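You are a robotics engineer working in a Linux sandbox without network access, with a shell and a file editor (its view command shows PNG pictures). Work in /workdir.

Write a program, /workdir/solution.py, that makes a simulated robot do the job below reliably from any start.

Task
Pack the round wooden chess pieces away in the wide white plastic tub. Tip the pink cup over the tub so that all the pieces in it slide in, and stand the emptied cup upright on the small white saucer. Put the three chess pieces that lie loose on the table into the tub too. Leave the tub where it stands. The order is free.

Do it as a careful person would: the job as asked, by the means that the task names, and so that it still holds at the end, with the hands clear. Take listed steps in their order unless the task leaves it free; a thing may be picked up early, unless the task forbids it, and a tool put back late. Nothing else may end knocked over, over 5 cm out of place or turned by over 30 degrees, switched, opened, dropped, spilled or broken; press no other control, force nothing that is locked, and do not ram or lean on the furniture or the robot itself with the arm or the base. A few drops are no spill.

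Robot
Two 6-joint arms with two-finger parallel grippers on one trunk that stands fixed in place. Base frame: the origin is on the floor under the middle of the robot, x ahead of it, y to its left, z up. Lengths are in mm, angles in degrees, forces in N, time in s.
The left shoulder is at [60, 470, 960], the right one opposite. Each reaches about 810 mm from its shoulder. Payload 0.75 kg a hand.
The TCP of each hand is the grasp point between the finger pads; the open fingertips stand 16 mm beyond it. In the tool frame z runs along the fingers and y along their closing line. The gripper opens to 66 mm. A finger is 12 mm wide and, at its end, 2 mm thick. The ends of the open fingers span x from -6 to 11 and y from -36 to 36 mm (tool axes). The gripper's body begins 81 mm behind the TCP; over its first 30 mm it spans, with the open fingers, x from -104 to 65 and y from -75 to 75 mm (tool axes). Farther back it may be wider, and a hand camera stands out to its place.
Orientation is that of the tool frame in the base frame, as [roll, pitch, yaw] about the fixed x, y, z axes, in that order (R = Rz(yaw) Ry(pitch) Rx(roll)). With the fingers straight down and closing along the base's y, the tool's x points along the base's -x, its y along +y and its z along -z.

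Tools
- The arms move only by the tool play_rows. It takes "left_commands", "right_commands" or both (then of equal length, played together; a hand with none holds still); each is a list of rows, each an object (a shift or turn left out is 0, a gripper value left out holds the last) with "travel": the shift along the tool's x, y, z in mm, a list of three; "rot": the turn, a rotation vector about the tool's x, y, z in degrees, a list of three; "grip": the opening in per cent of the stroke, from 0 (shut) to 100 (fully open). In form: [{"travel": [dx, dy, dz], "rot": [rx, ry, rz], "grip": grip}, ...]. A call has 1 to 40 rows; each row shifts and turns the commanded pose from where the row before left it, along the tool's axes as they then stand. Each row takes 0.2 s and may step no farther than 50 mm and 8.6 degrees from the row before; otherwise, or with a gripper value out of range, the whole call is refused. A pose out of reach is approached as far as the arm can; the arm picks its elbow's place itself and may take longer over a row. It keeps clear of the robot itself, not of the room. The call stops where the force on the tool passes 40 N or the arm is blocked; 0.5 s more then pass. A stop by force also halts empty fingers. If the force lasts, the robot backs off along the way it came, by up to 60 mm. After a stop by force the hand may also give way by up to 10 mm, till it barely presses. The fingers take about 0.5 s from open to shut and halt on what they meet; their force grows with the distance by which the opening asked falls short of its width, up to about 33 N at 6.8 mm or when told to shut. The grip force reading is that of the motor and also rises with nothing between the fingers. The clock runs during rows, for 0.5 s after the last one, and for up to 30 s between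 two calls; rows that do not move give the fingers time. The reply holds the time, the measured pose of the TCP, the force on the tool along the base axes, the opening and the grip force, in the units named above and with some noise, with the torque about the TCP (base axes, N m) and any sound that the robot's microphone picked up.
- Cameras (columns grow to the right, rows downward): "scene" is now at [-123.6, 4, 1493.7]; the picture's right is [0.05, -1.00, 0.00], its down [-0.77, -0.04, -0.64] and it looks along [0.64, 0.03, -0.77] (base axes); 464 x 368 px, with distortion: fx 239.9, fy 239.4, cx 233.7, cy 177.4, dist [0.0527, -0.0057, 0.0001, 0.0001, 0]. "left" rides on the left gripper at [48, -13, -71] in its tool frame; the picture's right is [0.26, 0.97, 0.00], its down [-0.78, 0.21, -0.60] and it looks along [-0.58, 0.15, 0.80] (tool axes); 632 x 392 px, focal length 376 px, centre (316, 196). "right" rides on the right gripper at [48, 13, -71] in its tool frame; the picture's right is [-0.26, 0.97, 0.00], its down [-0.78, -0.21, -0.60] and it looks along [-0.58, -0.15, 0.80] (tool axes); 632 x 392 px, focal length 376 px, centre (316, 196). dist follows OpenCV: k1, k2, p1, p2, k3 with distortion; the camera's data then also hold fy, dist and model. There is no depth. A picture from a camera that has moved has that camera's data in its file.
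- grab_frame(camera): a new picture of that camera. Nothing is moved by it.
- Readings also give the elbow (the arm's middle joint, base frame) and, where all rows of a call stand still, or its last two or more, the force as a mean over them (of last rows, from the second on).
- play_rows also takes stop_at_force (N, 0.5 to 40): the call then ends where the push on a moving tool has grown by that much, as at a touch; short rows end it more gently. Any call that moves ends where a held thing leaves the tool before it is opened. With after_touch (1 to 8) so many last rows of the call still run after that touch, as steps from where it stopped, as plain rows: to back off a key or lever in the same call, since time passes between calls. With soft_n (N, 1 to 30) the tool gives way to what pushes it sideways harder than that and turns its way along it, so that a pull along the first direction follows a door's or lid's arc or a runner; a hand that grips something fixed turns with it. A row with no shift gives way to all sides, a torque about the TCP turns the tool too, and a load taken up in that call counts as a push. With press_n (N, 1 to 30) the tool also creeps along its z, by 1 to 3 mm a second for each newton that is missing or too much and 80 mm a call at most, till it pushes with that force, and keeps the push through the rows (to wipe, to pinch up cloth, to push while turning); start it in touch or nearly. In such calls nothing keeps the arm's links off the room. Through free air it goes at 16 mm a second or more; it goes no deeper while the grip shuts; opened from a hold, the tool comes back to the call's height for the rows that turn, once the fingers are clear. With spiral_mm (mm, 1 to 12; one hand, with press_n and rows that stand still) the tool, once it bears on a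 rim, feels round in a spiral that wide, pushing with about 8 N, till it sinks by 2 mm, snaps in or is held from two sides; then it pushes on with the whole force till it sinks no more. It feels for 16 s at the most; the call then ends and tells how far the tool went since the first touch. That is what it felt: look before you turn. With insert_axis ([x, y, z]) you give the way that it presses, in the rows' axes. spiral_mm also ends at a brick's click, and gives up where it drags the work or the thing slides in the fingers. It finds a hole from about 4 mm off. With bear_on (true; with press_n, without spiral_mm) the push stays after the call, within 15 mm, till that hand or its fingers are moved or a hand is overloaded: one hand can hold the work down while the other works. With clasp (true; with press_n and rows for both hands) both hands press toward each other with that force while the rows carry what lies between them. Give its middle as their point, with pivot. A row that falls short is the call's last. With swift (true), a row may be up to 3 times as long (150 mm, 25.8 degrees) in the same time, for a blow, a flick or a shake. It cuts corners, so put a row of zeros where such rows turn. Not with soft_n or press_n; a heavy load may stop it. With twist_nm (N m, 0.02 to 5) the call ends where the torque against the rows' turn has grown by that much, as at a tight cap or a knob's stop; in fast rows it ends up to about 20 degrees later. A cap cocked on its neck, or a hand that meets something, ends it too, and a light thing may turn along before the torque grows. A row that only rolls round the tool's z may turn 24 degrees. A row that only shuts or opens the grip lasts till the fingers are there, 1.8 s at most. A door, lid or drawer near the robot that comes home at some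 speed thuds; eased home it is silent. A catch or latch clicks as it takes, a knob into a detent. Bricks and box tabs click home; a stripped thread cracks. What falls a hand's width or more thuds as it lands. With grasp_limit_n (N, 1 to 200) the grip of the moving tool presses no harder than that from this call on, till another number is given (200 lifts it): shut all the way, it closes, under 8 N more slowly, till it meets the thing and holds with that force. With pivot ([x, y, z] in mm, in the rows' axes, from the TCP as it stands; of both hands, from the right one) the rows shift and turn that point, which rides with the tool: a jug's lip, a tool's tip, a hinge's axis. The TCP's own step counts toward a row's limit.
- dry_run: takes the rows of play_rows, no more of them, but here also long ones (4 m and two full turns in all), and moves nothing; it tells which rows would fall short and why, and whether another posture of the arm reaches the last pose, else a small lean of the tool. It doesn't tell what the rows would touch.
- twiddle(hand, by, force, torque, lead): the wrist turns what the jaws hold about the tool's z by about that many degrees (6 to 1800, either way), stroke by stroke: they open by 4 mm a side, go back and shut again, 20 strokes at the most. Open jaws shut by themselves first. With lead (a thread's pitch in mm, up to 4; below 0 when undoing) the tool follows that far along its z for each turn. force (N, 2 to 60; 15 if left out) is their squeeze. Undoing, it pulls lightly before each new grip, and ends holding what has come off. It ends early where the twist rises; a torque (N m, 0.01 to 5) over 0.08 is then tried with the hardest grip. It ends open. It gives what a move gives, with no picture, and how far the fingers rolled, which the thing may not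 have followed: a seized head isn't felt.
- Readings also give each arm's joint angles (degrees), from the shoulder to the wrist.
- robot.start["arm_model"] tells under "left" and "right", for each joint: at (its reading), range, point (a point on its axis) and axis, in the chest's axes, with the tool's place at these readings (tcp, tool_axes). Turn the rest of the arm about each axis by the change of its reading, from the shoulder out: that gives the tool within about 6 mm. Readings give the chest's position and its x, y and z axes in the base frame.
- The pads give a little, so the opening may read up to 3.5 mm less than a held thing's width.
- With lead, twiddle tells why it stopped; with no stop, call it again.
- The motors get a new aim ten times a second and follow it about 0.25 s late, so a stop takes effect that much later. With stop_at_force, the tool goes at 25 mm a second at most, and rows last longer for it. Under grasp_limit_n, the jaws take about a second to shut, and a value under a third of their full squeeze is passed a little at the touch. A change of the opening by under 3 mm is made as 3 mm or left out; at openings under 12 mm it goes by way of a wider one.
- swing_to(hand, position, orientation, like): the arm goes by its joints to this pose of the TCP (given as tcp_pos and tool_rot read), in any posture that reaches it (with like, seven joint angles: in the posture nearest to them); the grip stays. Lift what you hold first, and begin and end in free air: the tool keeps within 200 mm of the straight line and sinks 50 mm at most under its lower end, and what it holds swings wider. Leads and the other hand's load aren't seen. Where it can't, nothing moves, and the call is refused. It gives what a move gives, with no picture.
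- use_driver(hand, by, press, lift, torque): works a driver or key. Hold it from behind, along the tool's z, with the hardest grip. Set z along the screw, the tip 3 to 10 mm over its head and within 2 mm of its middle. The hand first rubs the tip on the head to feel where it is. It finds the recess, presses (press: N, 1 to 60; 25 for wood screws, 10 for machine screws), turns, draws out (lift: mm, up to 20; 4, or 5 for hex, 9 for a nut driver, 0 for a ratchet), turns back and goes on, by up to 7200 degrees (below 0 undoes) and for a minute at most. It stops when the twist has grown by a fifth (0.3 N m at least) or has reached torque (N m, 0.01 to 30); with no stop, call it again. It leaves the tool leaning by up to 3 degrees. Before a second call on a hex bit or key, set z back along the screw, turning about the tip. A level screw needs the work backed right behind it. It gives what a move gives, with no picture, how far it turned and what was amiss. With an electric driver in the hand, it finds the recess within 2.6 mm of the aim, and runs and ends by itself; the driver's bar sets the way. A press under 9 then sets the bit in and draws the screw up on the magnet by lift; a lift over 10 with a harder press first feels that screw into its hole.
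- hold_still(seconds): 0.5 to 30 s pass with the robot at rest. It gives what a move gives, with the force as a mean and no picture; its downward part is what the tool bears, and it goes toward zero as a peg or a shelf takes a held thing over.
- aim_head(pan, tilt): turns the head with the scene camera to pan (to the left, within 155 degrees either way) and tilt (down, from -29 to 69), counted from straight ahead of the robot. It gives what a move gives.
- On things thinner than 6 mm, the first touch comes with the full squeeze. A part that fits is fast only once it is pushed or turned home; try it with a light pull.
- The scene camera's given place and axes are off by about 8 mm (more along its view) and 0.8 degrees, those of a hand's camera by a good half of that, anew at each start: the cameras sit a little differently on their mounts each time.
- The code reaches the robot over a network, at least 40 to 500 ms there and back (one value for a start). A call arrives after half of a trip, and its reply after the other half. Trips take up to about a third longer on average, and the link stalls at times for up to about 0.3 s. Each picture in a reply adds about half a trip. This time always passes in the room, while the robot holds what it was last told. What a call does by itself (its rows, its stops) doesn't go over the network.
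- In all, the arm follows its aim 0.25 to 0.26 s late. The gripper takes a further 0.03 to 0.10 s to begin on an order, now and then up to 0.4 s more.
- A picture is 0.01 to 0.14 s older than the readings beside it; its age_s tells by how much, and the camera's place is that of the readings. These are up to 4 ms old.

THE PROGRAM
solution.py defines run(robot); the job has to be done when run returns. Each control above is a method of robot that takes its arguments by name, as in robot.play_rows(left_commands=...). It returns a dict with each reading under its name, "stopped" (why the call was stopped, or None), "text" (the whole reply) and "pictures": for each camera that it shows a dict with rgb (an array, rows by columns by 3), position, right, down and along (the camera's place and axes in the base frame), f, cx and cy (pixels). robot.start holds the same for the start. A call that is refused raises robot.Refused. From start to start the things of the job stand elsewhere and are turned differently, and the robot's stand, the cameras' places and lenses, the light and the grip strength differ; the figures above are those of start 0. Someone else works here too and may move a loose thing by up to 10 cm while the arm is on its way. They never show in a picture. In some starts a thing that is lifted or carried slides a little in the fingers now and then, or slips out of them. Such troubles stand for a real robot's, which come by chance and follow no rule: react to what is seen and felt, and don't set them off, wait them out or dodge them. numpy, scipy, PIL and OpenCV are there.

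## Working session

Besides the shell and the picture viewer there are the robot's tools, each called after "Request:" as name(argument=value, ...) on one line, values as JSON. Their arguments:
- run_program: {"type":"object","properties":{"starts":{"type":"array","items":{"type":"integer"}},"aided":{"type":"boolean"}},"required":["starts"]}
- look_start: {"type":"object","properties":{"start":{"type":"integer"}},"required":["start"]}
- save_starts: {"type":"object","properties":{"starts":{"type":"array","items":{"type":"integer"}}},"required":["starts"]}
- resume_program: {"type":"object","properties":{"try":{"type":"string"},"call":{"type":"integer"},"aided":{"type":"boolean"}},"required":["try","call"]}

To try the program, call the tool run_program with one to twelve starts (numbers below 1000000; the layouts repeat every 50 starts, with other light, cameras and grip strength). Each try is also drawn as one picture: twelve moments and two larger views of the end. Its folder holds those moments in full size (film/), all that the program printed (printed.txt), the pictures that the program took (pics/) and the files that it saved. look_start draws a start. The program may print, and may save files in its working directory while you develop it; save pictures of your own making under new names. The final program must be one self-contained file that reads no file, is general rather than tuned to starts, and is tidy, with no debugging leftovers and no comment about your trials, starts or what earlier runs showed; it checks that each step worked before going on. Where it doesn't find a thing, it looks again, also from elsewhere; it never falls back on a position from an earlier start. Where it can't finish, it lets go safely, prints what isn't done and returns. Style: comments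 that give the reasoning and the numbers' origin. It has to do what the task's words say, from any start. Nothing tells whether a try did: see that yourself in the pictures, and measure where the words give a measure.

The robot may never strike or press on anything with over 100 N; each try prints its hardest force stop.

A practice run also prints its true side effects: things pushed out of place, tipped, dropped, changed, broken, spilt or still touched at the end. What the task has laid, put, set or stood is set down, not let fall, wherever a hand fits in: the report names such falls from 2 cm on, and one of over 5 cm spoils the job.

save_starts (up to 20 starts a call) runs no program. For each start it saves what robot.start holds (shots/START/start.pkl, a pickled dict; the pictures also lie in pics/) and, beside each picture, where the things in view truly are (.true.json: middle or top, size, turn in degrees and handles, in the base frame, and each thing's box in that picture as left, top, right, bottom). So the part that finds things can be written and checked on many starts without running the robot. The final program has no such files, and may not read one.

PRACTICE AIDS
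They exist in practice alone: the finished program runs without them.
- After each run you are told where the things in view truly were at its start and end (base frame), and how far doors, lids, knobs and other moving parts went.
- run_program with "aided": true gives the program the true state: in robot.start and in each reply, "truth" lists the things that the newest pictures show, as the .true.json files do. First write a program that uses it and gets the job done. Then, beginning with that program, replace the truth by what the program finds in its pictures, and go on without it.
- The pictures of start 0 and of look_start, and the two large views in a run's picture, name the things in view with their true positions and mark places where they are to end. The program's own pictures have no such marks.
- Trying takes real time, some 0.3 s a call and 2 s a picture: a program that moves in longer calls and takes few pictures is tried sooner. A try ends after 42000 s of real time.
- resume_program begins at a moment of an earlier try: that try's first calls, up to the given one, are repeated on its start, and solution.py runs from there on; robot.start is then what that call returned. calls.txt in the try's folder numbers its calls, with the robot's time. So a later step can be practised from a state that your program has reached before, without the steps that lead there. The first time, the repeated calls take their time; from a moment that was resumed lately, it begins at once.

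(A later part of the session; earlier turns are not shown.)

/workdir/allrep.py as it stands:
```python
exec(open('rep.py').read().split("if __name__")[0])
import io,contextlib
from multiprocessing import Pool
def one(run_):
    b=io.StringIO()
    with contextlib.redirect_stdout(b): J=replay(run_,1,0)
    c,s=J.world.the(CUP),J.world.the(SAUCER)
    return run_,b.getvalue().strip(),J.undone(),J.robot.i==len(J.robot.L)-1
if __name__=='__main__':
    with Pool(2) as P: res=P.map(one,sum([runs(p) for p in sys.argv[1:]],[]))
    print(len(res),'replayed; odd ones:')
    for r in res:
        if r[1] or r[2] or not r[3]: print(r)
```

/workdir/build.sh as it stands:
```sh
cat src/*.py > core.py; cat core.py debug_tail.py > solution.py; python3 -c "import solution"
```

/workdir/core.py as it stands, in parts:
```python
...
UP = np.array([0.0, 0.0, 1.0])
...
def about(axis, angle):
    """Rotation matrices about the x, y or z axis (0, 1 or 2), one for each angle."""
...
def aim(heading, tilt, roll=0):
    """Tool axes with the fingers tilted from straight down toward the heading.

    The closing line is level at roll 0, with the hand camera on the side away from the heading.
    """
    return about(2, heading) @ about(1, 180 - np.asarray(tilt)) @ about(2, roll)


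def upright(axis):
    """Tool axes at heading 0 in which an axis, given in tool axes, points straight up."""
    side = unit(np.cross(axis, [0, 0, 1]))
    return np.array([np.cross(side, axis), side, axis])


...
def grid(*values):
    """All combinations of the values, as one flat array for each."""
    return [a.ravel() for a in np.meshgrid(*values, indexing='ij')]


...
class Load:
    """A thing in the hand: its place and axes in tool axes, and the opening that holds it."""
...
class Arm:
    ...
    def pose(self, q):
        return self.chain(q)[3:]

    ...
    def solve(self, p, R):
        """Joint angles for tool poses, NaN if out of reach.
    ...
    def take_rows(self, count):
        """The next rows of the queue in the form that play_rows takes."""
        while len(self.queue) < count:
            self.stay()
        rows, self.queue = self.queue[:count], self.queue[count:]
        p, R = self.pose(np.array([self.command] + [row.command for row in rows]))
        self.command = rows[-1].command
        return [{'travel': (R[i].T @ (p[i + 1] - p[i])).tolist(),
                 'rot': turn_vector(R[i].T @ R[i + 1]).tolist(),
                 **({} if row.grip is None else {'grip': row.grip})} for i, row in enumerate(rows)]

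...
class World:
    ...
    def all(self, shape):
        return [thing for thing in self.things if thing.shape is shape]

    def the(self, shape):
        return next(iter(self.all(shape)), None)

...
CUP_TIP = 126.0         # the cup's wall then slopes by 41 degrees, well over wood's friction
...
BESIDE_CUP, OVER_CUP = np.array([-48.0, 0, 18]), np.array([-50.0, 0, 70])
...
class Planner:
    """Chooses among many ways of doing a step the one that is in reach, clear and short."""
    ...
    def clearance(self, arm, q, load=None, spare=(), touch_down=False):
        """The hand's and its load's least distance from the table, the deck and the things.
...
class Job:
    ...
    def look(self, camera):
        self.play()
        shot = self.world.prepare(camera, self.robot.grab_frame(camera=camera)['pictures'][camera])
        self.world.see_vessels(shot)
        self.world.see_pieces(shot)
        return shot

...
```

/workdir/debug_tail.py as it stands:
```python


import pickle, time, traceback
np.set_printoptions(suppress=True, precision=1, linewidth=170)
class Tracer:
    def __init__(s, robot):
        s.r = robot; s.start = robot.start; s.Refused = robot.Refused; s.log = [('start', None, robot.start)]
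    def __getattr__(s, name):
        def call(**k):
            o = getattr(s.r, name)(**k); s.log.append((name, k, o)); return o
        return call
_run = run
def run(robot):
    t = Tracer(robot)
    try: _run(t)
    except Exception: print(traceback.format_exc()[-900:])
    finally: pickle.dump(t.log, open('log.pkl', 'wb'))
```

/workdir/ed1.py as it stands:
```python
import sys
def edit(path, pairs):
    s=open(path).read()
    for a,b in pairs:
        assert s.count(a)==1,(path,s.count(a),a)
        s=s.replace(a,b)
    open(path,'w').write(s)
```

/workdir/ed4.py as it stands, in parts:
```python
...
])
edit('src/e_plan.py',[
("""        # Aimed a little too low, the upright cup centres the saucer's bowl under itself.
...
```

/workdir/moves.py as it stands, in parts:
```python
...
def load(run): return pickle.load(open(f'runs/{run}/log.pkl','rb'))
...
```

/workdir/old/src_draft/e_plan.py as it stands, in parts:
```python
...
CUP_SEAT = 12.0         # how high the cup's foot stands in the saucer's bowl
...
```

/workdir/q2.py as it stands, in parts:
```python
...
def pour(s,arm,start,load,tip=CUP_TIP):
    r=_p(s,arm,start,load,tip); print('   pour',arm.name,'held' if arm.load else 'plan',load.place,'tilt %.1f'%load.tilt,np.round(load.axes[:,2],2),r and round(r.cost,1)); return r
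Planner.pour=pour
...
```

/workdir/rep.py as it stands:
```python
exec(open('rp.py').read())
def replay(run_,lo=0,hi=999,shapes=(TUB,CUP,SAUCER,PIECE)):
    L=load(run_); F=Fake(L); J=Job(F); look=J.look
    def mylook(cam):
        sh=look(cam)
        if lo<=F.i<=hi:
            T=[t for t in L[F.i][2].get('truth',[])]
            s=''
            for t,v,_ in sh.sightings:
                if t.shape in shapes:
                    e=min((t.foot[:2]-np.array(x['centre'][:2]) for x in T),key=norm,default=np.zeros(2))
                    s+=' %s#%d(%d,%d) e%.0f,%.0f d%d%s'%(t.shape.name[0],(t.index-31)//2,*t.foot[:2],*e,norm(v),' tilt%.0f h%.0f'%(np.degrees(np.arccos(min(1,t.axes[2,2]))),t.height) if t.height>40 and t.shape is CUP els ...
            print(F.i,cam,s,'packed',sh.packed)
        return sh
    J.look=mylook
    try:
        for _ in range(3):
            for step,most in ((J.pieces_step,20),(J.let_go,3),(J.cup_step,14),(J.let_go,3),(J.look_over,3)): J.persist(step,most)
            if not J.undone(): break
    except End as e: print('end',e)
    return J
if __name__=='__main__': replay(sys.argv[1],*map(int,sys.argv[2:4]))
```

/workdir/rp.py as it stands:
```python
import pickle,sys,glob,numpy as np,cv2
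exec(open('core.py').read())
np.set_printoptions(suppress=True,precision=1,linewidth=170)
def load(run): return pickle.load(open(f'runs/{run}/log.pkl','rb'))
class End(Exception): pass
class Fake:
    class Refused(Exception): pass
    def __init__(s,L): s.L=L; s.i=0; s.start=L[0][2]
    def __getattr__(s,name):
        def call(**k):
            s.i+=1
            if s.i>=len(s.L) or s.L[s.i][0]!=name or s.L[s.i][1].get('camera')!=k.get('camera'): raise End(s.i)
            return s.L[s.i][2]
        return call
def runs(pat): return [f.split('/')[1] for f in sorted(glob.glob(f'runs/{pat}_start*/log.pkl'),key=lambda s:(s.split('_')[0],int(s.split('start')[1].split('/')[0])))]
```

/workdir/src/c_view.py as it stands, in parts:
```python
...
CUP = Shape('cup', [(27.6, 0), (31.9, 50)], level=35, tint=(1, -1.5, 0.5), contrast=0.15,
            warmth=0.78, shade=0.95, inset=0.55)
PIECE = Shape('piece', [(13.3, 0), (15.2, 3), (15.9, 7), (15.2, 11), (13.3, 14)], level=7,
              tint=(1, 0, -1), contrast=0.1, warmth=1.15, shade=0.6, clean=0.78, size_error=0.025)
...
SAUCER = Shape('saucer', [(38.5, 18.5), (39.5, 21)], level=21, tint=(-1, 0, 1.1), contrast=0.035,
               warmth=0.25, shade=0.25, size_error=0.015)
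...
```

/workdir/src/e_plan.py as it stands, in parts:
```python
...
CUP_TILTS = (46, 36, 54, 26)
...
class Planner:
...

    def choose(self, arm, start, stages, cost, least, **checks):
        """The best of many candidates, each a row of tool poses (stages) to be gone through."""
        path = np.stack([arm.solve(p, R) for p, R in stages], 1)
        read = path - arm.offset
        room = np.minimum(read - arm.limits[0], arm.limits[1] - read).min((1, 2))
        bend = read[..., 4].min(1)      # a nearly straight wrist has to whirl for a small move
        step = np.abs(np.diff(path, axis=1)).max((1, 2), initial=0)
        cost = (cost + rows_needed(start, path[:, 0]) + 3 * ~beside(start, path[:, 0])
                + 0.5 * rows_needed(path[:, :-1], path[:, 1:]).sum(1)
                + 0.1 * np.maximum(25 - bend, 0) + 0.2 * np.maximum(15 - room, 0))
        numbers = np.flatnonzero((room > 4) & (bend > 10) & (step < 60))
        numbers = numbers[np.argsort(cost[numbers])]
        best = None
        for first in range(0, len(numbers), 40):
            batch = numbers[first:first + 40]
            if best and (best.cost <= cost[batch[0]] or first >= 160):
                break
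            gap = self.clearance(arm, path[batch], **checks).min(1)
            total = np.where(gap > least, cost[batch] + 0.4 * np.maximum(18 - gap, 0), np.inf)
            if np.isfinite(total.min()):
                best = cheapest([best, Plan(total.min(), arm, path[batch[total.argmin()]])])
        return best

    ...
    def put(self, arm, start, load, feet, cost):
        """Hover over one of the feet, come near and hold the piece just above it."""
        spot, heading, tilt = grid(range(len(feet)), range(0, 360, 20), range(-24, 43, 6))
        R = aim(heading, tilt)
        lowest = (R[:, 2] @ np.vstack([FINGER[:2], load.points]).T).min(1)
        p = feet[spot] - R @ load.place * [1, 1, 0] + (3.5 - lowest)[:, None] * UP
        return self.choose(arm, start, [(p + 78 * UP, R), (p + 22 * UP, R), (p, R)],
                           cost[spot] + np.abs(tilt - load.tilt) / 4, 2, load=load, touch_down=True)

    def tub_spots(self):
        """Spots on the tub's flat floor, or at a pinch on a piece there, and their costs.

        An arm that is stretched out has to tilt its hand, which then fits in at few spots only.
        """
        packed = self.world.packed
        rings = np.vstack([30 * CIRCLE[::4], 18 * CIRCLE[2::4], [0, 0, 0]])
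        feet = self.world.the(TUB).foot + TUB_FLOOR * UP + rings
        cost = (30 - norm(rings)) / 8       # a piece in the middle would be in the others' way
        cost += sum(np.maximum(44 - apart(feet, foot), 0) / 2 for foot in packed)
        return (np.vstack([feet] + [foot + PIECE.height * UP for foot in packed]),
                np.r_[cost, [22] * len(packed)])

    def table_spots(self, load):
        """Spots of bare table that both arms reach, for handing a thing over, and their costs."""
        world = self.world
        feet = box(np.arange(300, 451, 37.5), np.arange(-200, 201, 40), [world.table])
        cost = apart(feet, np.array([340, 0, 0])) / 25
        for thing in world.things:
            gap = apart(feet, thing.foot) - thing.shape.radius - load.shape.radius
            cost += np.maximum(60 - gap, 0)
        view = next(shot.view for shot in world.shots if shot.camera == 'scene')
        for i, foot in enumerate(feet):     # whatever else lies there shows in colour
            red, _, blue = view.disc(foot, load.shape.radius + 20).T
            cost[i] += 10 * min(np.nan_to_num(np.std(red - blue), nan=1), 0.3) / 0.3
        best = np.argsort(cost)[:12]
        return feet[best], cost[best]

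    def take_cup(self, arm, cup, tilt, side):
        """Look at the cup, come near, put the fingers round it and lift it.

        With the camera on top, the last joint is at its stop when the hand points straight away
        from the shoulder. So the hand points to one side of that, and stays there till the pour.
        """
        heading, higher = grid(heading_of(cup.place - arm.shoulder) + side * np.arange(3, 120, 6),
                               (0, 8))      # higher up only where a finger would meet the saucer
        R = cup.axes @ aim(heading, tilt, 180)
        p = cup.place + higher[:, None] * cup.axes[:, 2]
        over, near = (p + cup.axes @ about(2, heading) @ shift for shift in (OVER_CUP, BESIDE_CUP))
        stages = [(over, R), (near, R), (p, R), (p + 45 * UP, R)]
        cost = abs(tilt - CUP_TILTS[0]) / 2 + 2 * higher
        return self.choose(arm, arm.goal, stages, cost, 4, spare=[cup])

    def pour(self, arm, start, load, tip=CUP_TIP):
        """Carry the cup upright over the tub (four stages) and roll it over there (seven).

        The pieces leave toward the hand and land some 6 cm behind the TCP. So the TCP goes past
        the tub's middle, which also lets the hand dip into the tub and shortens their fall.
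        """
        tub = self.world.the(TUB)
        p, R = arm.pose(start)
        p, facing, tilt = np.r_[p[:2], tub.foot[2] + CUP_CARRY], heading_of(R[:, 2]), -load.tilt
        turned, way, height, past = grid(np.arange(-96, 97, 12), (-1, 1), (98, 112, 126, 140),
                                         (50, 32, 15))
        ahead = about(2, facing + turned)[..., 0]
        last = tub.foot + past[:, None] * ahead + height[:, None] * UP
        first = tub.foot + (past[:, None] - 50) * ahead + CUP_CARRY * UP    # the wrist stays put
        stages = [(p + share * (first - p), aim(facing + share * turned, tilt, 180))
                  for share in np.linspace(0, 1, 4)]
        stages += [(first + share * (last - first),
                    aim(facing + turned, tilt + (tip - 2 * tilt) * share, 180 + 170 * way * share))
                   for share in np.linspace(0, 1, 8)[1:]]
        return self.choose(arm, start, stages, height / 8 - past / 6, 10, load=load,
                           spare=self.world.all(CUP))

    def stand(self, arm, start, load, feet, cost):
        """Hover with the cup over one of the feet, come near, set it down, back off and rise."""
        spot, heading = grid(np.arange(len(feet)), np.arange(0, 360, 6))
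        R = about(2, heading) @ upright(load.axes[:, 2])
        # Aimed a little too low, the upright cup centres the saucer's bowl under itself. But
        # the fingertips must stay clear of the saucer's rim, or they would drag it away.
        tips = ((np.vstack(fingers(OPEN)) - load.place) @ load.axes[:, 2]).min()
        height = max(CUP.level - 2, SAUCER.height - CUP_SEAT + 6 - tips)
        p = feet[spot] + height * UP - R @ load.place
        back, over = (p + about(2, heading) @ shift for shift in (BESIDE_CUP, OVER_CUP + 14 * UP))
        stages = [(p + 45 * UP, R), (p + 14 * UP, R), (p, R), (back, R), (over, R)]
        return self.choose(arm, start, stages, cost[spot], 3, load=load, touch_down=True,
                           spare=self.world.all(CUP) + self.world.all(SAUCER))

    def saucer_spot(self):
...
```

Request:
run_program(starts=[30,31,32,33,34,35,36,37,38,39], aided=false)

```text
start 30: the program ran to its end; ended at 55 s after 38 calls; force stops 0; side effects: none; picture: runs/024_start30/film.png
truly, at the start (base frame, mm): plastic cup middle [450.0, 150.0, 755.0], turned 90.0 degrees; coconut basin middle [560.0, -39.0, 760.0], turned 99.0 degrees; red adviser chess piece middle [450.0, 150.0, 755.0], turned 90.0 degrees; dipping dish middle [249.0, 154.0, 741.0], turned -140.0 degrees; black general chess piece middle [462.0, -282.0, 737.0], turned -59.0 degrees; black elephant chess piece middle [487.0, -226.0, 737.0], turned -84.0 degrees; red horse chess piece middle [257.0, 16.0, 737.0], turned -136.0 degrees
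truly, at the end (base frame, mm): plastic cup middle [250.0, 153.0, 768.0], turned 41.0 degrees; coconut basin middle [560.0, -39.0, 760.0], turned 99.0 degrees; red adviser chess piece middle [512.0, -6.0, 741.0], turned 98.0 degrees; red elephant chess piece middle [506.0, -3.0, 755.0], turned 89.0 degrees; dipping dish middle [250.0, 153.0, 741.0], turned -140.0 degrees; black general chess piece middle [540.0, -52.0, 741.0], turned 110.0 degrees; black elephant chess piece middle [578.0, -65.0, 741.0], turned -63.0 degrees; red horse chess piece middle [562.0, -6.0, 741.0], turned 102.0 degrees
Done.

start 31: the program ran to its end; ended at 72 s after 42 calls; force stops 0; side effects: none; picture: runs/024_start31/film.png
truly, at the start (base frame, mm): plastic cup middle [400.0, 150.0, 755.0], turned 90.0 degrees; coconut basin middle [495.0, -27.0, 760.0], turned -15.0 degrees; red adviser chess piece middle [400.0, 150.0, 755.0], turned 90.0 degrees; red elephant chess piece middle [400.0, 150.0, 741.0], turned 90.0 degrees; dipping dish middle [243.0, 164.0, 741.0], turned -73.0 degrees; black general chess piece middle [373.0, -213.0, 737.0], turned 6.0 degrees; black elephant chess piece middle [232.0, -133.0, 737.0], turned 61.0 degrees; red horse chess piece middle [239.0, -79.0, 737.0], turned 114.0 degrees
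truly, at the end (base frame, mm): plastic cup middle [244.0, 165.0, 767.0], turned 50.0 degrees; coconut basin middle [495.0, -27.0, 760.0], turned -15.0 degrees; red adviser chess piece middle [454.0, 16.0, 741.0], turned 86.0 degrees; red elephant chess piece middle [477.0, -30.0, 749.0], turned 14.0 degrees; dipping dish middle [244.0, 165.0, 741.0], turned -74.0 degrees; black general chess piece middle [472.0, -56.0, 741.0], turned -45.0 degrees; black elephant chess piece middle [517.0, -46.0, 741.0], turned -85.0 degrees; red horse chess piece middle [494.0, 6.0, 741.0], turned -17.0 degrees
Done.

start 32: the program ran to its end; ended at 53 s after 40 calls; force stops 0; side effects: none; picture: runs/024_start32/film.png
truly, at the start (base frame, mm): plastic cup middle [500.0, 200.0, 755.0], turned 90.0 degrees; coconut basin middle [547.0, 43.0, 760.0], turned -179.0 degrees; red adviser chess piece middle [500.0, 200.0, 755.0], turned 90.0 degrees; dipping dish middle [372.0, 40.0, 741.0], turned 117.0 degrees; black general chess piece middle [473.0, -311.0, 737.0], turned -82.0 degrees; black elephant chess piece middle [320.0, -187.0, 737.0], turned -78.0 degrees; red horse chess piece middle [373.0, -123.0, 737.0], turned -52.0 degrees
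truly, at the end (base frame, mm): plastic cup middle [368.0, 43.0, 768.0], turned 69.0 degrees; coconut basin middle [543.0, 41.0, 760.0], turned -180.0 degrees; red adviser chess piece middle [483.0, 44.0, 749.0], turned 163.0 degrees; red elephant chess piece middle [521.0, 55.0, 749.0], turned 171.0 degrees; dipping dish middle [368.0, 43.0, 741.0], turned 118.0 degrees; black general chess piece middle [526.0, 13.0, 755.0], turned -145.0 degrees; black elephant chess piece middle [528.0, 16.0, 741.0], turned -54.0 degrees; red horse chess piece middle [565.0, 39.0, 741.0], turned -21.0 degrees
Done.

start 33: the program ran to its end; ended at 55 s after 40 calls; force stops 0; side effects: none; picture: runs/024_start33/film.png
truly, at the start (base frame, mm): plastic cup middle [450.0, 250.0, 755.0], turned 90.0 degrees; coconut basin middle [551.0, 31.0, 760.0], turned -97.0 degrees; red adviser chess piece middle [450.0, 250.0, 755.0], turned 90.0 degrees; dipping dish middle [350.0, 180.0, 741.0], turned 65.0 degrees; black general chess piece middle [448.0, -129.0, 737.0], turned -141.0 degrees; black elephant chess piece middle [280.0, -36.0, 737.0], turned 75.0 degrees; red horse chess piece middle [237.0, 63.0, 737.0], turned -35.0 degrees
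truly, at the end (base frame, mm): plastic cup middle [351.0, 181.0, 767.0], turned 79.0 degrees; coconut basin middle [551.0, 31.0, 760.0], turned -97.0 degrees; red adviser chess piece middle [520.0, 71.0, 741.0], turned 144.0 degrees; red elephant chess piece middle [494.0, 34.0, 741.0], turned 155.0 degrees; dipping dish middle [352.0, 181.0, 741.0], turned 65.0 degrees; black general chess piece middle [542.0, -4.0, 741.0], turned -140.0 degrees; black elephant chess piece middle [564.0, 56.0, 741.0], turned 136.0 degrees; red horse chess piece middle [587.0, 30.0, 741.0], turned 67.0 degrees
Done.

start 34: the program ran to its end; ended at 51 s after 39 calls; force stops 0; side effects: none; picture: runs/024_start34/film.png
truly, at the start (base frame, mm): plastic cup middle [400.0, 150.0, 755.0], turned 90.0 degrees; coconut basin middle [497.0, -29.0, 760.0], turned 102.0 degrees; red adviser chess piece middle [400.0, 150.0, 755.0], turned 90.0 degrees; red elephant chess piece middle [400.0, 150.0, 741.0], turned 90.0 degrees; dipping dish middle [299.0, 204.0, 741.0], turned 103.0 degrees; black general chess piece middle [549.0, -271.0, 737.0], turned 49.0 degrees; black elephant chess piece middle [338.0, -163.0, 737.0], turned 75.0 degrees; red horse chess piece middle [255.0, 27.0, 737.0], turned -179.0 degrees; folding table middle [450.0, -50.0, 365.0], turned 90.0 degrees
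truly, at the end (base frame, mm): plastic cup middle [299.0, 205.0, 767.0], turned 62.0 degrees; coconut basin middle [497.0, -29.0, 760.0], turned 102.0 degrees; red adviser chess piece middle [465.0, -42.0, 741.0], turned 50.0 degrees; red elephant chess piece middle [464.0, -76.0, 741.0], turned 84.0 degrees; dipping dish middle [299.0, 205.0, 741.0], turned 100.0 degrees; black general chess piece middle [521.0, -1.0, 741.0], turned 33.0 degrees; black elephant chess piece middle [524.0, -62.0, 741.0], turned 27.0 degrees; red horse chess piece middle [469.0, -8.0, 741.0], turned 106.0 degrees
Done.

start 35: the program ran to its end; ended at 70 s after 42 calls; force stops 0; side effects: none; picture: runs/024_start35/film.png
truly, at the start (base frame, mm): plastic cup middle [450.0, 200.0, 755.0], turned 90.0 degrees; coconut basin middle [580.0, 0.0, 760.0], turned 90.0 degrees; red adviser chess piece middle [450.0, 200.0, 755.0], turned 90.0 degrees; dipping dish middle [401.0, 25.0, 741.0], turned 176.0 degrees; black general chess piece middle [634.0, -197.0, 737.0], turned -55.0 degrees; black elephant chess piece middle [353.0, -64.0, 737.0], turned -131.0 degrees; red horse chess piece middle [289.0, -18.0, 737.0], turned -136.0 degrees
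truly, at the end (base frame, mm): plastic cup middle [402.0, 25.0, 767.0], turned 120.0 degrees; coconut basin middle [577.0, 0.0, 760.0], turned 91.0 degrees; red adviser chess piece middle [518.0, 26.0, 751.0], turned 69.0 degrees; red elephant chess piece middle [582.0, 51.0, 741.0], turned -92.0 degrees; dipping dish middle [402.0, 25.0, 741.0], turned 176.0 degrees; black general chess piece middle [564.0, -24.0, 741.0], turned -23.0 degrees; black elephant chess piece middle [551.0, 12.0, 741.0], turned -115.0 degrees; red horse chess piece middle [566.0, -19.0, 755.0], turned 131.0 degrees
Done.

start 36: the program ran to its end; ended at 55 s after 40 calls; force stops 0; side effects: none; picture: runs/024_start36/film.png
truly, at the start (base frame, mm): plastic cup middle [450.0, 250.0, 755.0], turned 90.0 degrees; coconut basin middle [566.0, 36.0, 760.0], turned 90.0 degrees; red adviser chess piece middle [450.0, 250.0, 755.0], turned 90.0 degrees; red elephant chess piece middle [450.0, 250.0, 741.0], turned 90.0 degrees; dipping dish middle [338.0, 211.0, 741.0], turned 168.0 degrees; black general chess piece middle [585.0, -220.0, 737.0], turned 143.0 degrees; black elephant chess piece middle [422.0, -15.0, 737.0], turned 110.0 degrees; red horse chess piece middle [312.0, 22.0, 737.0], turned -128.0 degrees
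truly, at the end (base frame, mm): plastic cup middle [337.0, 212.0, 767.0], turned 63.0 degrees; coconut basin middle [565.0, 35.0, 760.0], turned 90.0 degrees; red adviser chess piece middle [510.0, 71.0, 749.0], turned 72.0 degrees; red elephant chess piece middle [535.0, 42.0, 747.0], turned 70.0 degrees; dipping dish middle [336.0, 212.0, 741.0], turned 168.0 degrees; black general chess piece middle [553.0, 8.0, 741.0], turned 149.0 degrees; black elephant chess piece middle [580.0, 60.0, 741.0], turned 88.0 degrees; red horse chess piece middle [536.0, 74.0, 741.0], turned 95.0 degrees
Done.

start 37: the program ran to its end; ended at 72 s after 50 calls; force stops 0; side effects: none; picture: runs/024_start37/film.png
truly, at the start (base frame, mm): plastic cup middle [500.0, 200.0, 755.0], turned 90.0 degrees; coconut basin middle [605.0, -44.0, 760.0], turned -176.0 degrees; red adviser chess piece middle [500.0, 200.0, 755.0], turned 90.0 degrees; dipping dish middle [366.0, 114.0, 741.0], turned -161.0 degrees; black general chess piece middle [532.0, -235.0, 737.0], turned 76.0 degrees; black elephant chess piece middle [333.0, -122.0, 737.0], turned 149.0 degrees; red horse chess piece middle [302.0, 22.0, 737.0], turned -101.0 degrees
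truly, at the end (base frame, mm): plastic cup middle [366.0, 115.0, 767.0], turned 31.0 degrees; coconut basin middle [603.0, -45.0, 760.0], turned -176.0 degrees; red adviser chess piece middle [542.0, -42.0, 749.0], turned 152.0 degrees; red elephant chess piece middle [572.0, -53.0, 741.0], turned -9.0 degrees; dipping dish middle [366.0, 115.0, 741.0], turned -160.0 degrees; black general chess piece middle [602.0, -75.0, 755.0], turned 172.0 degrees; black elephant chess piece middle [602.0, -74.0, 741.0], turned -150.0 degrees; red horse chess piece middle [594.0, -76.0, 769.0], turned -175.0 degrees
Stuck: there is no free spot for the cup
Stuck: there is no free spot for the cup
Done.

start 38: the program ran to its end; ended at 51 s after 38 calls; force stops 0; side effects: none; picture: runs/024_start38/film.png
truly, at the start (base frame, mm): plastic cup middle [500.0, 100.0, 755.0], turned 90.0 degrees; coconut basin middle [611.0, -90.0, 760.0], turned 176.0 degrees; red adviser chess piece middle [500.0, 100.0, 755.0], turned 90.0 degrees; dipping dish middle [301.0, 6.0, 741.0], turned -37.0 degrees; black general chess piece middle [591.0, -253.0, 737.0], turned 40.0 degrees; black elephant chess piece middle [444.0, -216.0, 737.0], turned -123.0 degrees; red horse chess piece middle [343.0, -119.0, 737.0], turned -98.0 degrees
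truly, at the end (base frame, mm): plastic cup middle [301.0, 6.0, 768.0], turned 162.0 degrees; coconut basin middle [610.0, -90.0, 760.0], turned 176.0 degrees; red adviser chess piece middle [561.0, -58.0, 749.0], turned 28.0 degrees; red elephant chess piece middle [557.0, -100.0, 741.0], turned -146.0 degrees; dipping dish middle [301.0, 6.0, 741.0], turned -36.0 degrees; black general chess piece middle [590.0, -74.0, 741.0], turned 42.0 degrees; black elephant chess piece middle [632.0, -84.0, 741.0], turned 20.0 degrees; red horse chess piece middle [601.0, -118.0, 741.0], turned 118.0 degrees
Done.

start 39: the program ran to its end; ended at 52 s after 39 calls; force stops 0; side effects: none; picture: runs/024_start39/film.png
truly, at the start (base frame, mm): plastic cup middle [450.0, 200.0, 755.0], turned 90.0 degrees; coconut basin middle [523.0, 5.0, 760.0], turned 108.0 degrees; red adviser chess piece middle [450.0, 200.0, 755.0], turned 90.0 degrees; red elephant chess piece middle [450.0, 200.0, 741.0], turned 90.0 degrees; dipping dish middle [251.0, 97.0, 741.0], turned 110.0 degrees; black general chess piece middle [570.0, -307.0, 737.0], turned 66.0 degrees; black elephant chess piece middle [404.0, -206.0, 737.0], turned -137.0 degrees; red horse chess piece middle [326.0, 3.0, 737.0], turned 121.0 degrees
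truly, at the end (base frame, mm): plastic cup middle [249.0, 98.0, 767.0], turned 53.0 degrees; coconut basin middle [521.0, 3.0, 760.0], turned 108.0 degrees; red adviser chess piece middle [476.0, 19.0, 741.0], turned -2.0 degrees; red elephant chess piece middle [504.0, 2.0, 749.0], turned 30.0 degrees; dipping dish middle [249.0, 98.0, 741.0], turned 110.0 degrees; black general chess piece middle [550.0, 21.0, 741.0], turned -149.0 degrees; black elephant chess piece middle [500.0, -29.0, 741.0], turned -178.0 degrees; red horse chess piece middle [492.0, 53.0, 741.0], turned 62.0 degrees
Done.
```

View /workdir/runs/024_start37/film.png

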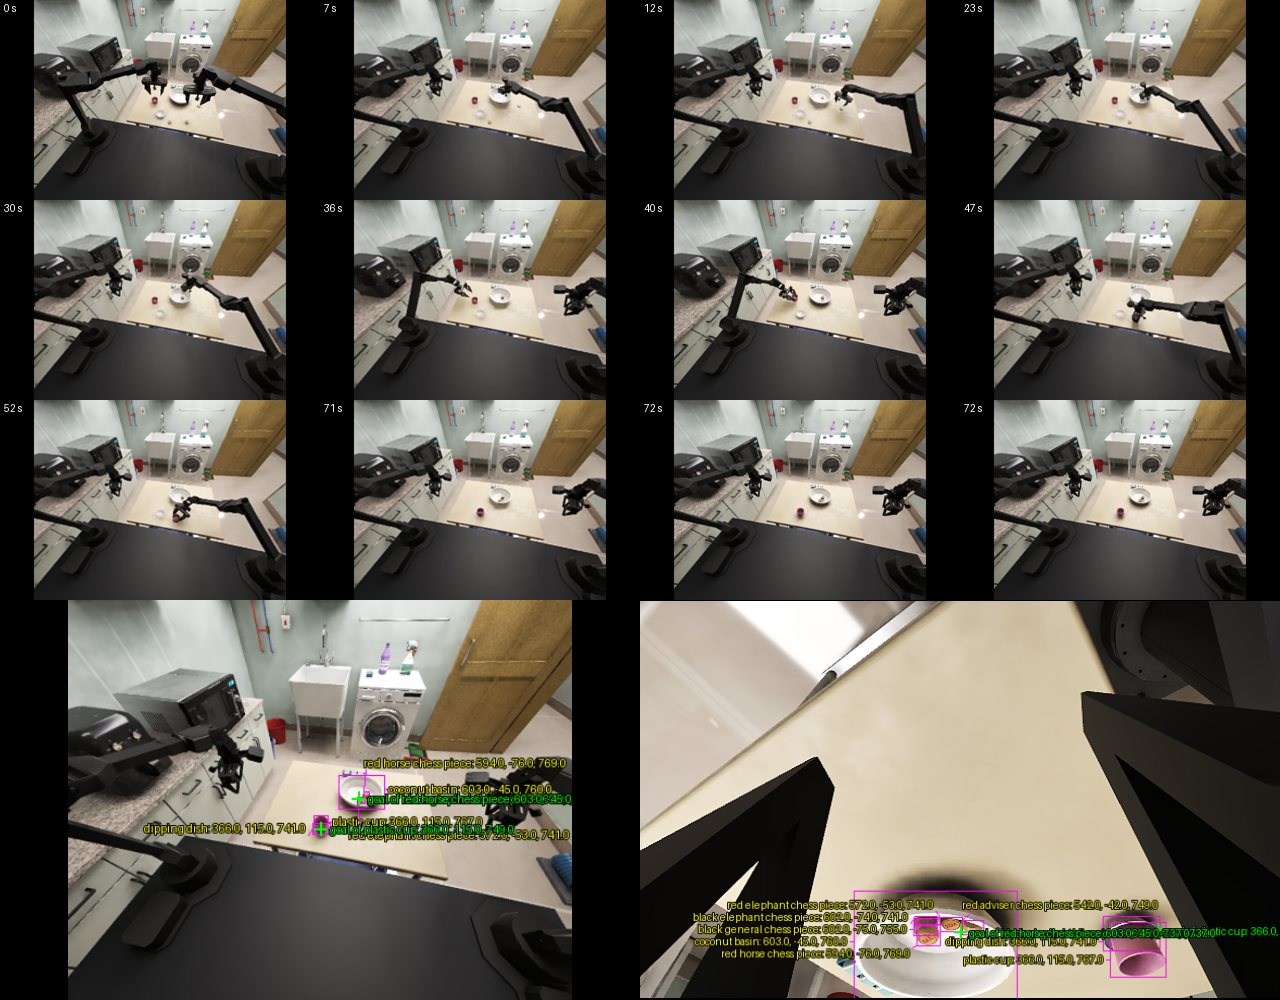

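```bash
cd /workdir && cat runs/024_start37/calls.txt | tr '\n' ';' | sed 's/play_rows/P/g; s/grab_frame/g/g'; ls runs/024_start37/pics | grep png | tr '\n' ' '; sh build.sh
```

```text
1 1.9 s P;2 2.1 s g;3 4.5 s P;4 6.8 s P;5 7.0 s g;6 7.4 s g;7 9.4 s P;8 11.8 s P;9 11.9 s g;10 13.0 s P;11 13.1 s g;12 14.4 s P;13 14.6 s g;14 17.3 s P;15 19.8 s P;16 20.0 s g;17 20.2 s g;18 22.5 s P;19 25.3 s P;20 25.4 s g;21 27.3 s P;22 29.6 s P;23 29.8 s g;24 31.7 s P;25 34.3 s P;26 34.5 s g;27 35.8 s P;28 36.0 s g;29 38.8 s P;30 40.1 s P;31 40.3 s g;32 40.6 s g;33 43.7 s P;34 46.6 s P;35 46.8 s g;36 49.3 s P;37 49.5 s g;38 52.3 s P;39 55.1 s P;40 55.3 s g;41 55.6 s g;42 63.7 s P;43 63.9 s g;44 64.2 s g;45 65.7 s P;46 68.4 s P;47 68.5 s g;48 71.4 s P;49 71.6 s g;50 71.9 s g;000_left.png 000_right.png 000_scene.png 002_right.png 006_right.png 007_left.png 010_right.png 013_right.png 015_right.png 019_right.png 020_left.png 024_right.png 028_right.png 031_left.png 034_left.png 037_scene.png 038_left.png 042_right.png 044_right.png 048_right.png 049_left.png 052_left.png 053_right.png 056_right.png 059_scene.png 060_right.png 
```

Request:
run_program(starts=[37], aided=true)

```text
start 37: the program ran to its end; ended at 71 s after 49 calls; force stops 0; side effects: none; picture: runs/025_start37/film.png
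truly, at the start (base frame, mm): plastic cup middle [500.0, 200.0, 755.0], turned 90.0 degrees; coconut basin middle [605.0, -44.0, 760.0], turned -176.0 degrees; red adviser chess piece middle [500.0, 200.0, 755.0], turned 90.0 degrees; dipping dish middle [366.0, 114.0, 741.0], turned -161.0 degrees; black general chess piece middle [532.0, -235.0, 737.0], turned 76.0 degrees; black elephant chess piece middle [333.0, -122.0, 737.0], turned 149.0 degrees; red horse chess piece middle [302.0, 22.0, 737.0], turned -101.0 degrees
truly, at the end (base frame, mm): plastic cup middle [367.0, 115.0, 768.0], turned 45.0 degrees; coconut basin middle [605.0, -45.0, 760.0], turned -176.0 degrees; red adviser chess piece middle [560.0, -49.0, 741.0], turned 92.0 degrees; red elephant chess piece middle [579.0, -97.0, 741.0], turned -28.0 degrees; dipping dish middle [367.0, 115.0, 741.0], turned -159.0 degrees; black general chess piece middle [616.0, -36.0, 741.0], turned 158.0 degrees; black elephant chess piece middle [603.0, -73.0, 741.0], turned -154.0 degrees; red horse chess piece middle [613.0, -74.0, 755.0], turned -143.0 degrees
Stuck: there is no free spot for the cup
Stuck: there is no free spot for the cup
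Done.
```

```bash
cd /workdir && cat > q3.py <<'E'
exec(open('rep.py').read().split("if __name__")[0])
_p=Planner.pour
def pour(s,arm,start,load,tip=CUP_TIP):
    r=_p(s,arm,start,load,tip); print('   pour',arm.name,'held' if arm.load else 'plan',load.place,'tilt %.1f'%load.tilt,r and round(r.cost,1)); return r
Planner.pour=pour
_s=Planner.stand
def stand(s,arm,start,load,feet,cost):
    r=_s(s,arm,start,load,feet,cost); print('   stand',arm.name,'held' if arm.load else 'plan',load.place,'tilt %.1f'%load.tilt,len(feet),r and (round(r.cost,1),arm.pose(r.path[2])[0]))
    if not r and len(feet)>1: print(feet[:,:2].tolist(),cost,start)
    return r
Planner.stand=stand
replay(sys.argv[1],int(sys.argv[2]),60)
E
python q3.py 025_start37 20 | cut -c1-250; python moves.py 025_start37 | sed -n 25,42p | cut -c1-220
```

```text
   pour left plan [-0. -0. -0.] tilt -46.0 None
   pour left plan [ 0. -0.  0.] tilt -46.0 None
   pour left plan [ 0. -0. -0.] tilt -36.0 None
   pour left plan [-0. -0. -0.] tilt -36.0 None
   pour left plan [0. 0. 0.] tilt -54.0 29.5
   stand left plan [0. 0. 0.] tilt -54.0 1 (np.float64(8.4), array([369.8, 112.1, 775. ]))
   pour left plan [-0. -0. -0.] tilt -54.0 None
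22 left  s#1(370,112) e4,-2 d209 packed 0
24 left  c#0(506,197) e6,-2 d170 s#1(372,112) e7,-1 d274 packed 0
   pour left held [ 1.3  0.  -2.2] tilt -54.2 None
   pour left held [ 1.3  0.  -2.2] tilt -54.2 None
   stand left held [ 1.3  0.  -2.2] tilt -54.2 12 None
[[337.5, -40.0], [375.0, -40.0], [300.0, -40.0], [300.0, 0.0], [375.0, -80.0], [300.0, -80.0], [337.5, -80.0], [412.5, -120.0], [412.5, -80.0], [412.5, -160.0], [300.0, -120.0], [337.5, -120.0]] [2.4 2.6 3.8 4.9 5.7 5.7 6.2 6.3 6.8 7.5 7.7 8. ] [-13.
Stuck: there is no free spot for the cup
   stand left held [ 1.3  0.  -2.2] tilt -54.2 12 None
[[337.5, -40.0], [375.0, -40.0], [300.0, -40.0], [300.0, 0.0], [375.0, -80.0], [300.0, -80.0], [337.5, -80.0], [412.5, -120.0], [412.5, -80.0], [412.5, -160.0], [300.0, -120.0], [337.5, -120.0]] [2.4 2.6 3.8 4.9 5.7 5.7 6.2 6.3 6.8 7.5 7.7 8. ] [-13.
Stuck: there is no free spot for the cup
27 scene  packed 0
28 left  s#1(372,112) e7,-2 d240 packed 0
31 right  s#1(372,112) e6,-2 d240 packed 0
32 scene  packed 0
34 scene  c#7(347,-26) e3,-3 d895 packed 0
   pour left plan [-0.  0.  0.] tilt -46.0 None
   pour left plan [ 0. -0. -0.] tilt -46.0 None
   pour right plan [ 0.  0. -0.] tilt -46.0 20.2
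   stand right plan [ 0.  0. -0.] tilt -46.0 1 (np.float64(8.5), array([372.5, 112.1, 774.9]))
36 right  c#7(347,-26) e3,-3 d159 packed 0
   pour right held [ 0.2 -0.  -1.9] tilt -45.9 20.2
39 right  packed 0
40 left  t#2(612,-47) e3,-1 d649 s#1(372,112) e6,-2 d468 packed 0
   pour right held [ 0.6 -0.4 -3.5] tilt -41.4 20.7
   stand right held [ 0.6 -0.4 -3.5] tilt -41.4 1 (np.float64(9.1), array([372.9, 114.1, 772. ]))
42 left  t#2(612,-47) e8,-3 d647 s#1(372,112) e6,-2 d474 packed 0
43 right  packed 0
   stand right held [ 0.9 -0.4 -5.4] tilt -41.4 1 (np.float64(2.2), array([372.8, 115.1, 771. ]))
46 right  c#8(373,113) e7,-2 d167 tilt3 h47 s#1(372,112) e6,-3 d198 packed 0
48 scene  c#8(373,113) e7,-2 d904 tilt3 h47 packed 0
49 right  t#2(612,-47) e8,-3 d562 c#8(373,113) e7,-2 d637 tilt3 h47 packed 0
23 play {'l': 2} t32.2 L[498 247 823] w66 R[ 332 -399 1009] w66  |  
24 grab left |  
25 play {'l': 6} t35.2 L[493 196 757] w57 R[ 332 -399 1008] w66  |  
26 play {'l': 3} t36.5 L[491 197 802] w58 R[ 332 -399 1008] w66  | cup [499 200 798] tilt1 ; red adviser [499 200 798] tilt1 ; red elephant [499 200 784] tilt1 
27 grab scene |  
28 grab left |  
29 play {'l': 11} t40.1 L[333 -34 766] w66 R[ 331 -400 1008] w66  | cup [343 -24 755] ; red adviser [345 -23 755] ; red elephant [342 -28 741] 
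30 play {'l': 10, 'r': 10} t42.8 L[ 327  401 1008] w66 R[335 -52 792] w66  |  
31 grab right |  
32 grab scene |  
33 play {'r': 5} t45.2 L[ 324  403 1008] w66 R[ 329 -393 1008] w66  |  
34 grab scene |  
35 play {'r': 8} t47.9 L[ 324  404 1008] w66 R[363 -65 832] w66  |  
36 grab right |  
37 play {'r': 6} t50.7 L[ 323  404 1008] w66 R[343 -22 763] w58  | cup [344 -22 755] 
38 play {'r': 10} t53.4 L[ 323  405 1008] w66 R[608 -45 860] w58  | cup [609 -47 855] tilt3 ; red adviser [609 -50 854] tilt3 ; red elephant [604 -48 840] tilt3 
39 grab right |  
40 grab left | red elephant [606 -48 840] tilt3 
```

```bash
cd /workdir && cat > q4.py <<'E'
exec(open('rep.py').read().split("if __name__")[0])
import io,contextlib
_s=Planner.stand
class Got(Exception): pass
def stand(s,arm,start,load,feet,cost):
    if len(feet)>1:
        global G; G=s,arm,start,load,feet,cost; raise Got
    return _s(s,arm,start,load,feet,cost)
Planner.stand=stand
try: replay('025_start37',1,0)
except Got: pass
s,arm,start,load,feet,cost=G
print('start',start,'limits',arm.limits,'offset',arm.offset)
for foot in list(feet[:4])+[np.array([x,y,730.]) for x,y in ((337,40),(375,200),(450,0),(450,-120),(300,200))]:
    heading=np.arange(0,360,6); R=about(2,heading)@upright(load.axes[:,2]); p=foot+33*UP-R@load.place
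    back,over=(p+about(2,heading)@sh for sh in (BESIDE_CUP,OVER_CUP+14*UP))
    path=np.stack([arm.solve(a,R) for a in (p+45*UP,p+14*UP,p,back,over)],1); read=path-arm.offset
    room=np.minimum(read-arm.limits[0],arm.limits[1]-read); bend=read[...,4].min(1); step=np.abs(np.diff(path,axis=1)).max((1,2))
    ok=(room.min((1,2))>4)&(bend>10)&(step<60)
    g=s.clearance(arm,path[ok],load=load,touch_down=True,spare=s.world.all(SAUCER)) if ok.any() else np.zeros((0,5))
    print(foot[:2],'reach',np.isfinite(path).all((1,2)).sum(),'room',(room.min((1,2))>4).sum(),'ok',ok.sum(),[(int(h),int(q),int(x.min()),int(x.argmin())) for h,q,x in zip(heading[ok],path[ok][:,0,5],g)][::3])
E
python q4.py
```

```text
start [-13.4  46.9  83.4 -62.5  65.6 -56.7] limits [[-175. -104.    2. -175. -105. -175.]
 [ 175.   70.  178.  175.  126.  175.]] offset [ 0.6 -0.2 -0.3 -2.5 -1.2  1.3]
[337.5 -40. ] reach 28 room 24 ok 24 [(0, 66, -54, 3), (228, -67, 0, 2), (246, -65, 0, 2), (264, -59, 0, 2), (282, -41, 0, 2), (306, 22, 0, 2), (324, 52, -27, 3), (342, 62, -51, 3)]
[375. -40.] reach 26 room 21 ok 21 [(0, 70, -17, 3), (246, -69, 0, 2), (264, -65, 0, 2), (282, -52, 0, 2), (306, 16, 0, 2), (324, 55, 0, 2), (342, 66, -14, 3)]
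[300. -40.] reach 29 room 26 ok 26 [(0, 63, -61, 3), (216, -64, 0, 2), (234, -62, 0, 2), (252, -58, 0, 2), (270, -47, 0, 2), (288, -18, 0, 2), (312, 36, -38, 3), (330, 54, -61, 3), (348, 61, -61, 3)]
[300.   0.] reach 32 room 29 ok 29 [(0, 56, -61, 3), (18, 57, -62, 3), (216, -57, 0, 2), (234, -56, 0, 2), (252, -51, 0, 2), (270, -40, 0, 2), (288, -16, 0, 2), (312, 25, -38, 3), (330, 45, -60, 3), (348, 53, -61, 3)]
[337.  40.] reach 34 room 30 ok 30 [(0, 52, -55, 3), (18, 54, -51, 3), (36, 54, -26, 3), (222, -54, 0, 2), (240, -53, 0, 2), (258, -48, 0, 2), (276, -36, 0, 2), (294, -13, 0, 2), (324, 30, -28, 3), (342, 45, -52, 3)]
[375. 200.] reach 48 room 41 ok 41 [(0, 28, -17, 3), (18, 36, -13, 3), (36, 39, 0, 2), (54, 39, 0, 2), (72, 36, 0, 2), (192, -32, 0, 2), (210, -37, 0, 2), (228, -40, 0, 2), (246, -39, 0, 2), (264, -35, 0, 2), (282, -26, 0, 2), (300, -13, 0, 2), (330, 7, -2, 3), (348, 20, -18, 3)]
[450.   0.] reach 26 room 20 ok 20 [(0, 71, 0, 2), (252, -72, 0, 2), (270, -69, 0, 2), (288, -59, 0, 2), (306, -16, 0, 2), (330, 57, 0, 2), (348, 68, 0, 2)]
[ 450. -120.] reach 14 room 6 ok 4 [(288, -109, 0, 2), (318, 111, 0, 2)]
[300. 200.] reach 60 room 51 ok 51 [(0, 24, -60, 3), (18, 30, -60, 3), (36, 33, -61, 3), (54, 32, -20, 3), (72, 28, 0, 2), (90, 22, 0, 2), (108, 13, 0, 2), (168, -19, 0, 2), (186, -26, 0, 2), (204, -31, 0, 2), (222, -33, 0, 2), (240, -31, 0, 2), (258, -26, 0, 2), (276, -16, 0, 2), (294, -6, -4, 3), (324, 4, -58, 3), (342, 13, -59, 3)]
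```

```bash
cd /workdir && cat > q5.py <<'E'
exec(open('rep.py').read().split("if __name__")[0])
import io,contextlib
from multiprocessing import Pool
_s=Planner.stand; rec=[]
def stand(s,arm,start,load,feet,cost):
    r=_s(s,arm,start,load,feet,cost)
    if r and arm.load:
        q=start+np.linspace(0,1,9)[:,None]*(r.path[0]-start)
        t=np.degrees(np.arccos(np.clip((arm.pose(q)[1]@load.axes[:,2])[:,2],-1,1)))
        rec.append((len(feet)>1,round(t[0]),round(t[4]),round(t.max())))
    return r
Planner.stand=stand
def one(r):
    rec.clear()
    with contextlib.redirect_stdout(io.StringIO()): replay(r,1,0)
    return [(r,)+x for x in rec]
if __name__=='__main__':
    with Pool(2) as P: res=sum(P.map(one,sum([runs(p) for p in sys.argv[1:]],[])),[])
    print(len(res)); 
    for x in sorted(res,key=lambda x:-x[4])[:12]: print(x)
    print([x for x in res if x[1]])
E
python q5.py 013 014 015 016 019 020 021 023 025
```

```text
145
('021_start155', False, 58, 53, 63)
('019_start125', False, 61, 32, 61)
('019_start126', False, 61, 32, 61)
('020_start176', False, 61, 32, 61)
('021_start176', False, 61, 32, 61)
('015_start51', False, 60, 32, 60)
('019_start162', False, 59, 53, 60)
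('021_start150', False, 60, 35, 60)
('021_start162', False, 58, 53, 60)
('021_start212', False, 60, 24, 60)
('014_start18', False, 59, 32, 59)
('015_start50', False, 59, 34, 59)
[('020_start155', True, 33, 17, 33), ('023_start256', True, 28, 15, 28), ('023_start256', True, 0, 0, 0)]
```

```bash
cd /workdir && python - <<'E'
from ed1 import edit
edit('src/e_plan.py',[
("""    def choose(self, arm, start, stages, cost, least, **checks):
""","""    def choose(self, arm, start, stages, cost, least, load=None, **checks):
"""),
("""        numbers = np.flatnonzero((room > 4) & (bend > 10) & (step < 60))
""","""        allowed = (room > 4) & (bend > 10) & (step < 60)
        if load and load.shape is CUP:      # it must not be rolled over on the way there
            allowed &= (arm.pose((start + path[:, 0]) / 2)[1] @ load.axes[:, 2])[:, 2] > 0.3
        numbers = np.flatnonzero(allowed)
"""),
("self.clearance(arm, path[batch], **checks)","self.clearance(arm, path[batch], load, **checks)"),
("""        return (np.vstack([feet] + [foot + PIECE.height * UP for foot in packed]),
                np.r_[cost, [22] * len(packed)])
""","""        return (np.vstack([feet] + [foot + PIECE.height * UP for foot in packed]),
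                np.r_[cost, [22 + foot[2] - feet[0, 2] for foot in packed]])
"""),
("""            cost[i] += 10 * min(np.nan_to_num(np.std(red - blue), nan=1), 0.3) / 0.3
        best = np.argsort(cost)[:12]
        return feet[best], cost[best]
""","""            cost[i] += 100 * min(np.nan_to_num(np.std(red - blue), nan=1), 0.3)
        return feet[cost < 55], cost[cost < 55]
"""),
("""                               (0, 8))      # higher up only where a finger would meet the saucer
""","""                               (0, 8))      # higher up only if the hand needs the room
"""),
("abs(tilt - CUP_TILTS[0]) / 2 + 2 * higher","abs(tilt - CUP_TILTS[0]) / 2 + higher / 3"),
("""        spot, heading = grid(np.arange(len(feet)), np.arange(0, 360, 6))
""","""        spot, heading, higher = grid(np.arange(len(feet)), np.arange(0, 360, 6), (0, 4, 8))
"""),
("""        height = max(CUP.level - 2, SAUCER.height - CUP_SEAT + 6 - tips)
        p = feet[spot] + height * UP - R @ load.place
""","""        height = max(CUP.level - 2, SAUCER.height - CUP_SEAT + 6 - tips) + higher
        p = feet[spot] + height[:, None] * UP - R @ load.place
"""),
("""        return self.choose(arm, start, stages, cost[spot], 3, load=load, touch_down=True,
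                           spare=self.world.all(CUP) + self.world.all(SAUCER))
""","""        return self.choose(arm, start, stages, cost[spot] + 2 * higher, 3, load, touch_down=True,
                           spare=self.world.all(CUP) + self.world.all(SAUCER))
"""),
("cost[spot] + np.abs(tilt - load.tilt) / 4, 2, load=load, touch_down=True)","cost[spot] + np.abs(tilt - load.tilt) / 4, 2, load, touch_down=True)"),
("""        return self.choose(arm, start, stages, height / 8 - past / 6, 10, load=load,
""","""        return self.choose(arm, start, stages, height / 8 - past / 6, 10, load,
"""),
])
E
sh build.sh; python q3.py 025_start37 20 | cut -c1-200; python allrep.py 015 016 023; cat > q6.py <<'E'
exec(open('rep.py').read().split("if __name__")[0])
import io,contextlib,time
with contextlib.redirect_stdout(io.StringIO()): J=replay('023_start252',1,0)
W=J.world; arm=J.arms[0]; cup=W.the(CUP)
load=Load(cup,cup.place,aim(0,46,180),58)
t=time.time(); f,c=J.plan.table_spots(load); print(len(f),np.sort(c))
start=arm.solve(np.array([450,250,860.]),aim(-70,46,180)); r=J.plan.stand(arm,start,load,f,c); print(r.cost,arm.pose(r.path[2])[0],time.time()-t)
print(J.plan.stand(arm,start,load,f[:0],c[:0]),J.plan.put(arm,start,load,f[:0],c[:0]))
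E
python q6.py
```

```text
   pour left plan [-0. -0. -0.] tilt -46.0 None
   pour left plan [ 0. -0.  0.] tilt -46.0 None
   pour left plan [ 0. -0. -0.] tilt -36.0 None
   pour left plan [-0. -0. -0.] tilt -36.0 None
   pour left plan [-6.5  0.   4.7] tilt -54.0 None
   pour left plan [-6.5 -0.   4.7] tilt -54.0 29.9
   stand left plan [-6.5 -0.   4.7] tilt -54.0 1 (np.float64(8.1), array([369.8, 112.1, 783. ]))
22 left  s#1(370,112) e4,-2 d209 packed 0
24 left  c#0(506,197) e6,-2 d170 s#1(372,112) e7,-1 d274 packed 0
end 26
36 replayed; odd ones:
('015_start76', 'end 25', ['the cup is not seen to be emptied', 'the cup is not seen to stand upright on the saucer'], False)
41 [ 3.2  3.6  3.7  4.   4.5  4.8  5.2  5.6  5.7  5.8  6.1  6.7  6.9  7.   7.2  7.3  7.4  7.4  7.4  7.9  8.2  8.8  8.9  8.9  9.3  9.4  9.8 10.  10.5 10.6 10.8 11.2 24.5
 26.3 28.4 33.5 33.8 38.2 39.2 42.5 51.4]
10.324562538636433 [337.5 -40.  760. ] 0.03435182571411133Traceback (most recent call last):
  File "/workdir/q6.py", line 8, in <module>
    print(J.plan.stand(arm,start,load,f[:0],c[:0]),J.plan.put(arm,start,load,f[:0],c[:0]))
                                                   ~~~~~~~~~~^^^^^^^^^^^^^^^^^^^^^^^^^^^^
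  File "<string>", line 1074, in put
IndexError: arrays used as indices must be of integer (or boolean) type
```

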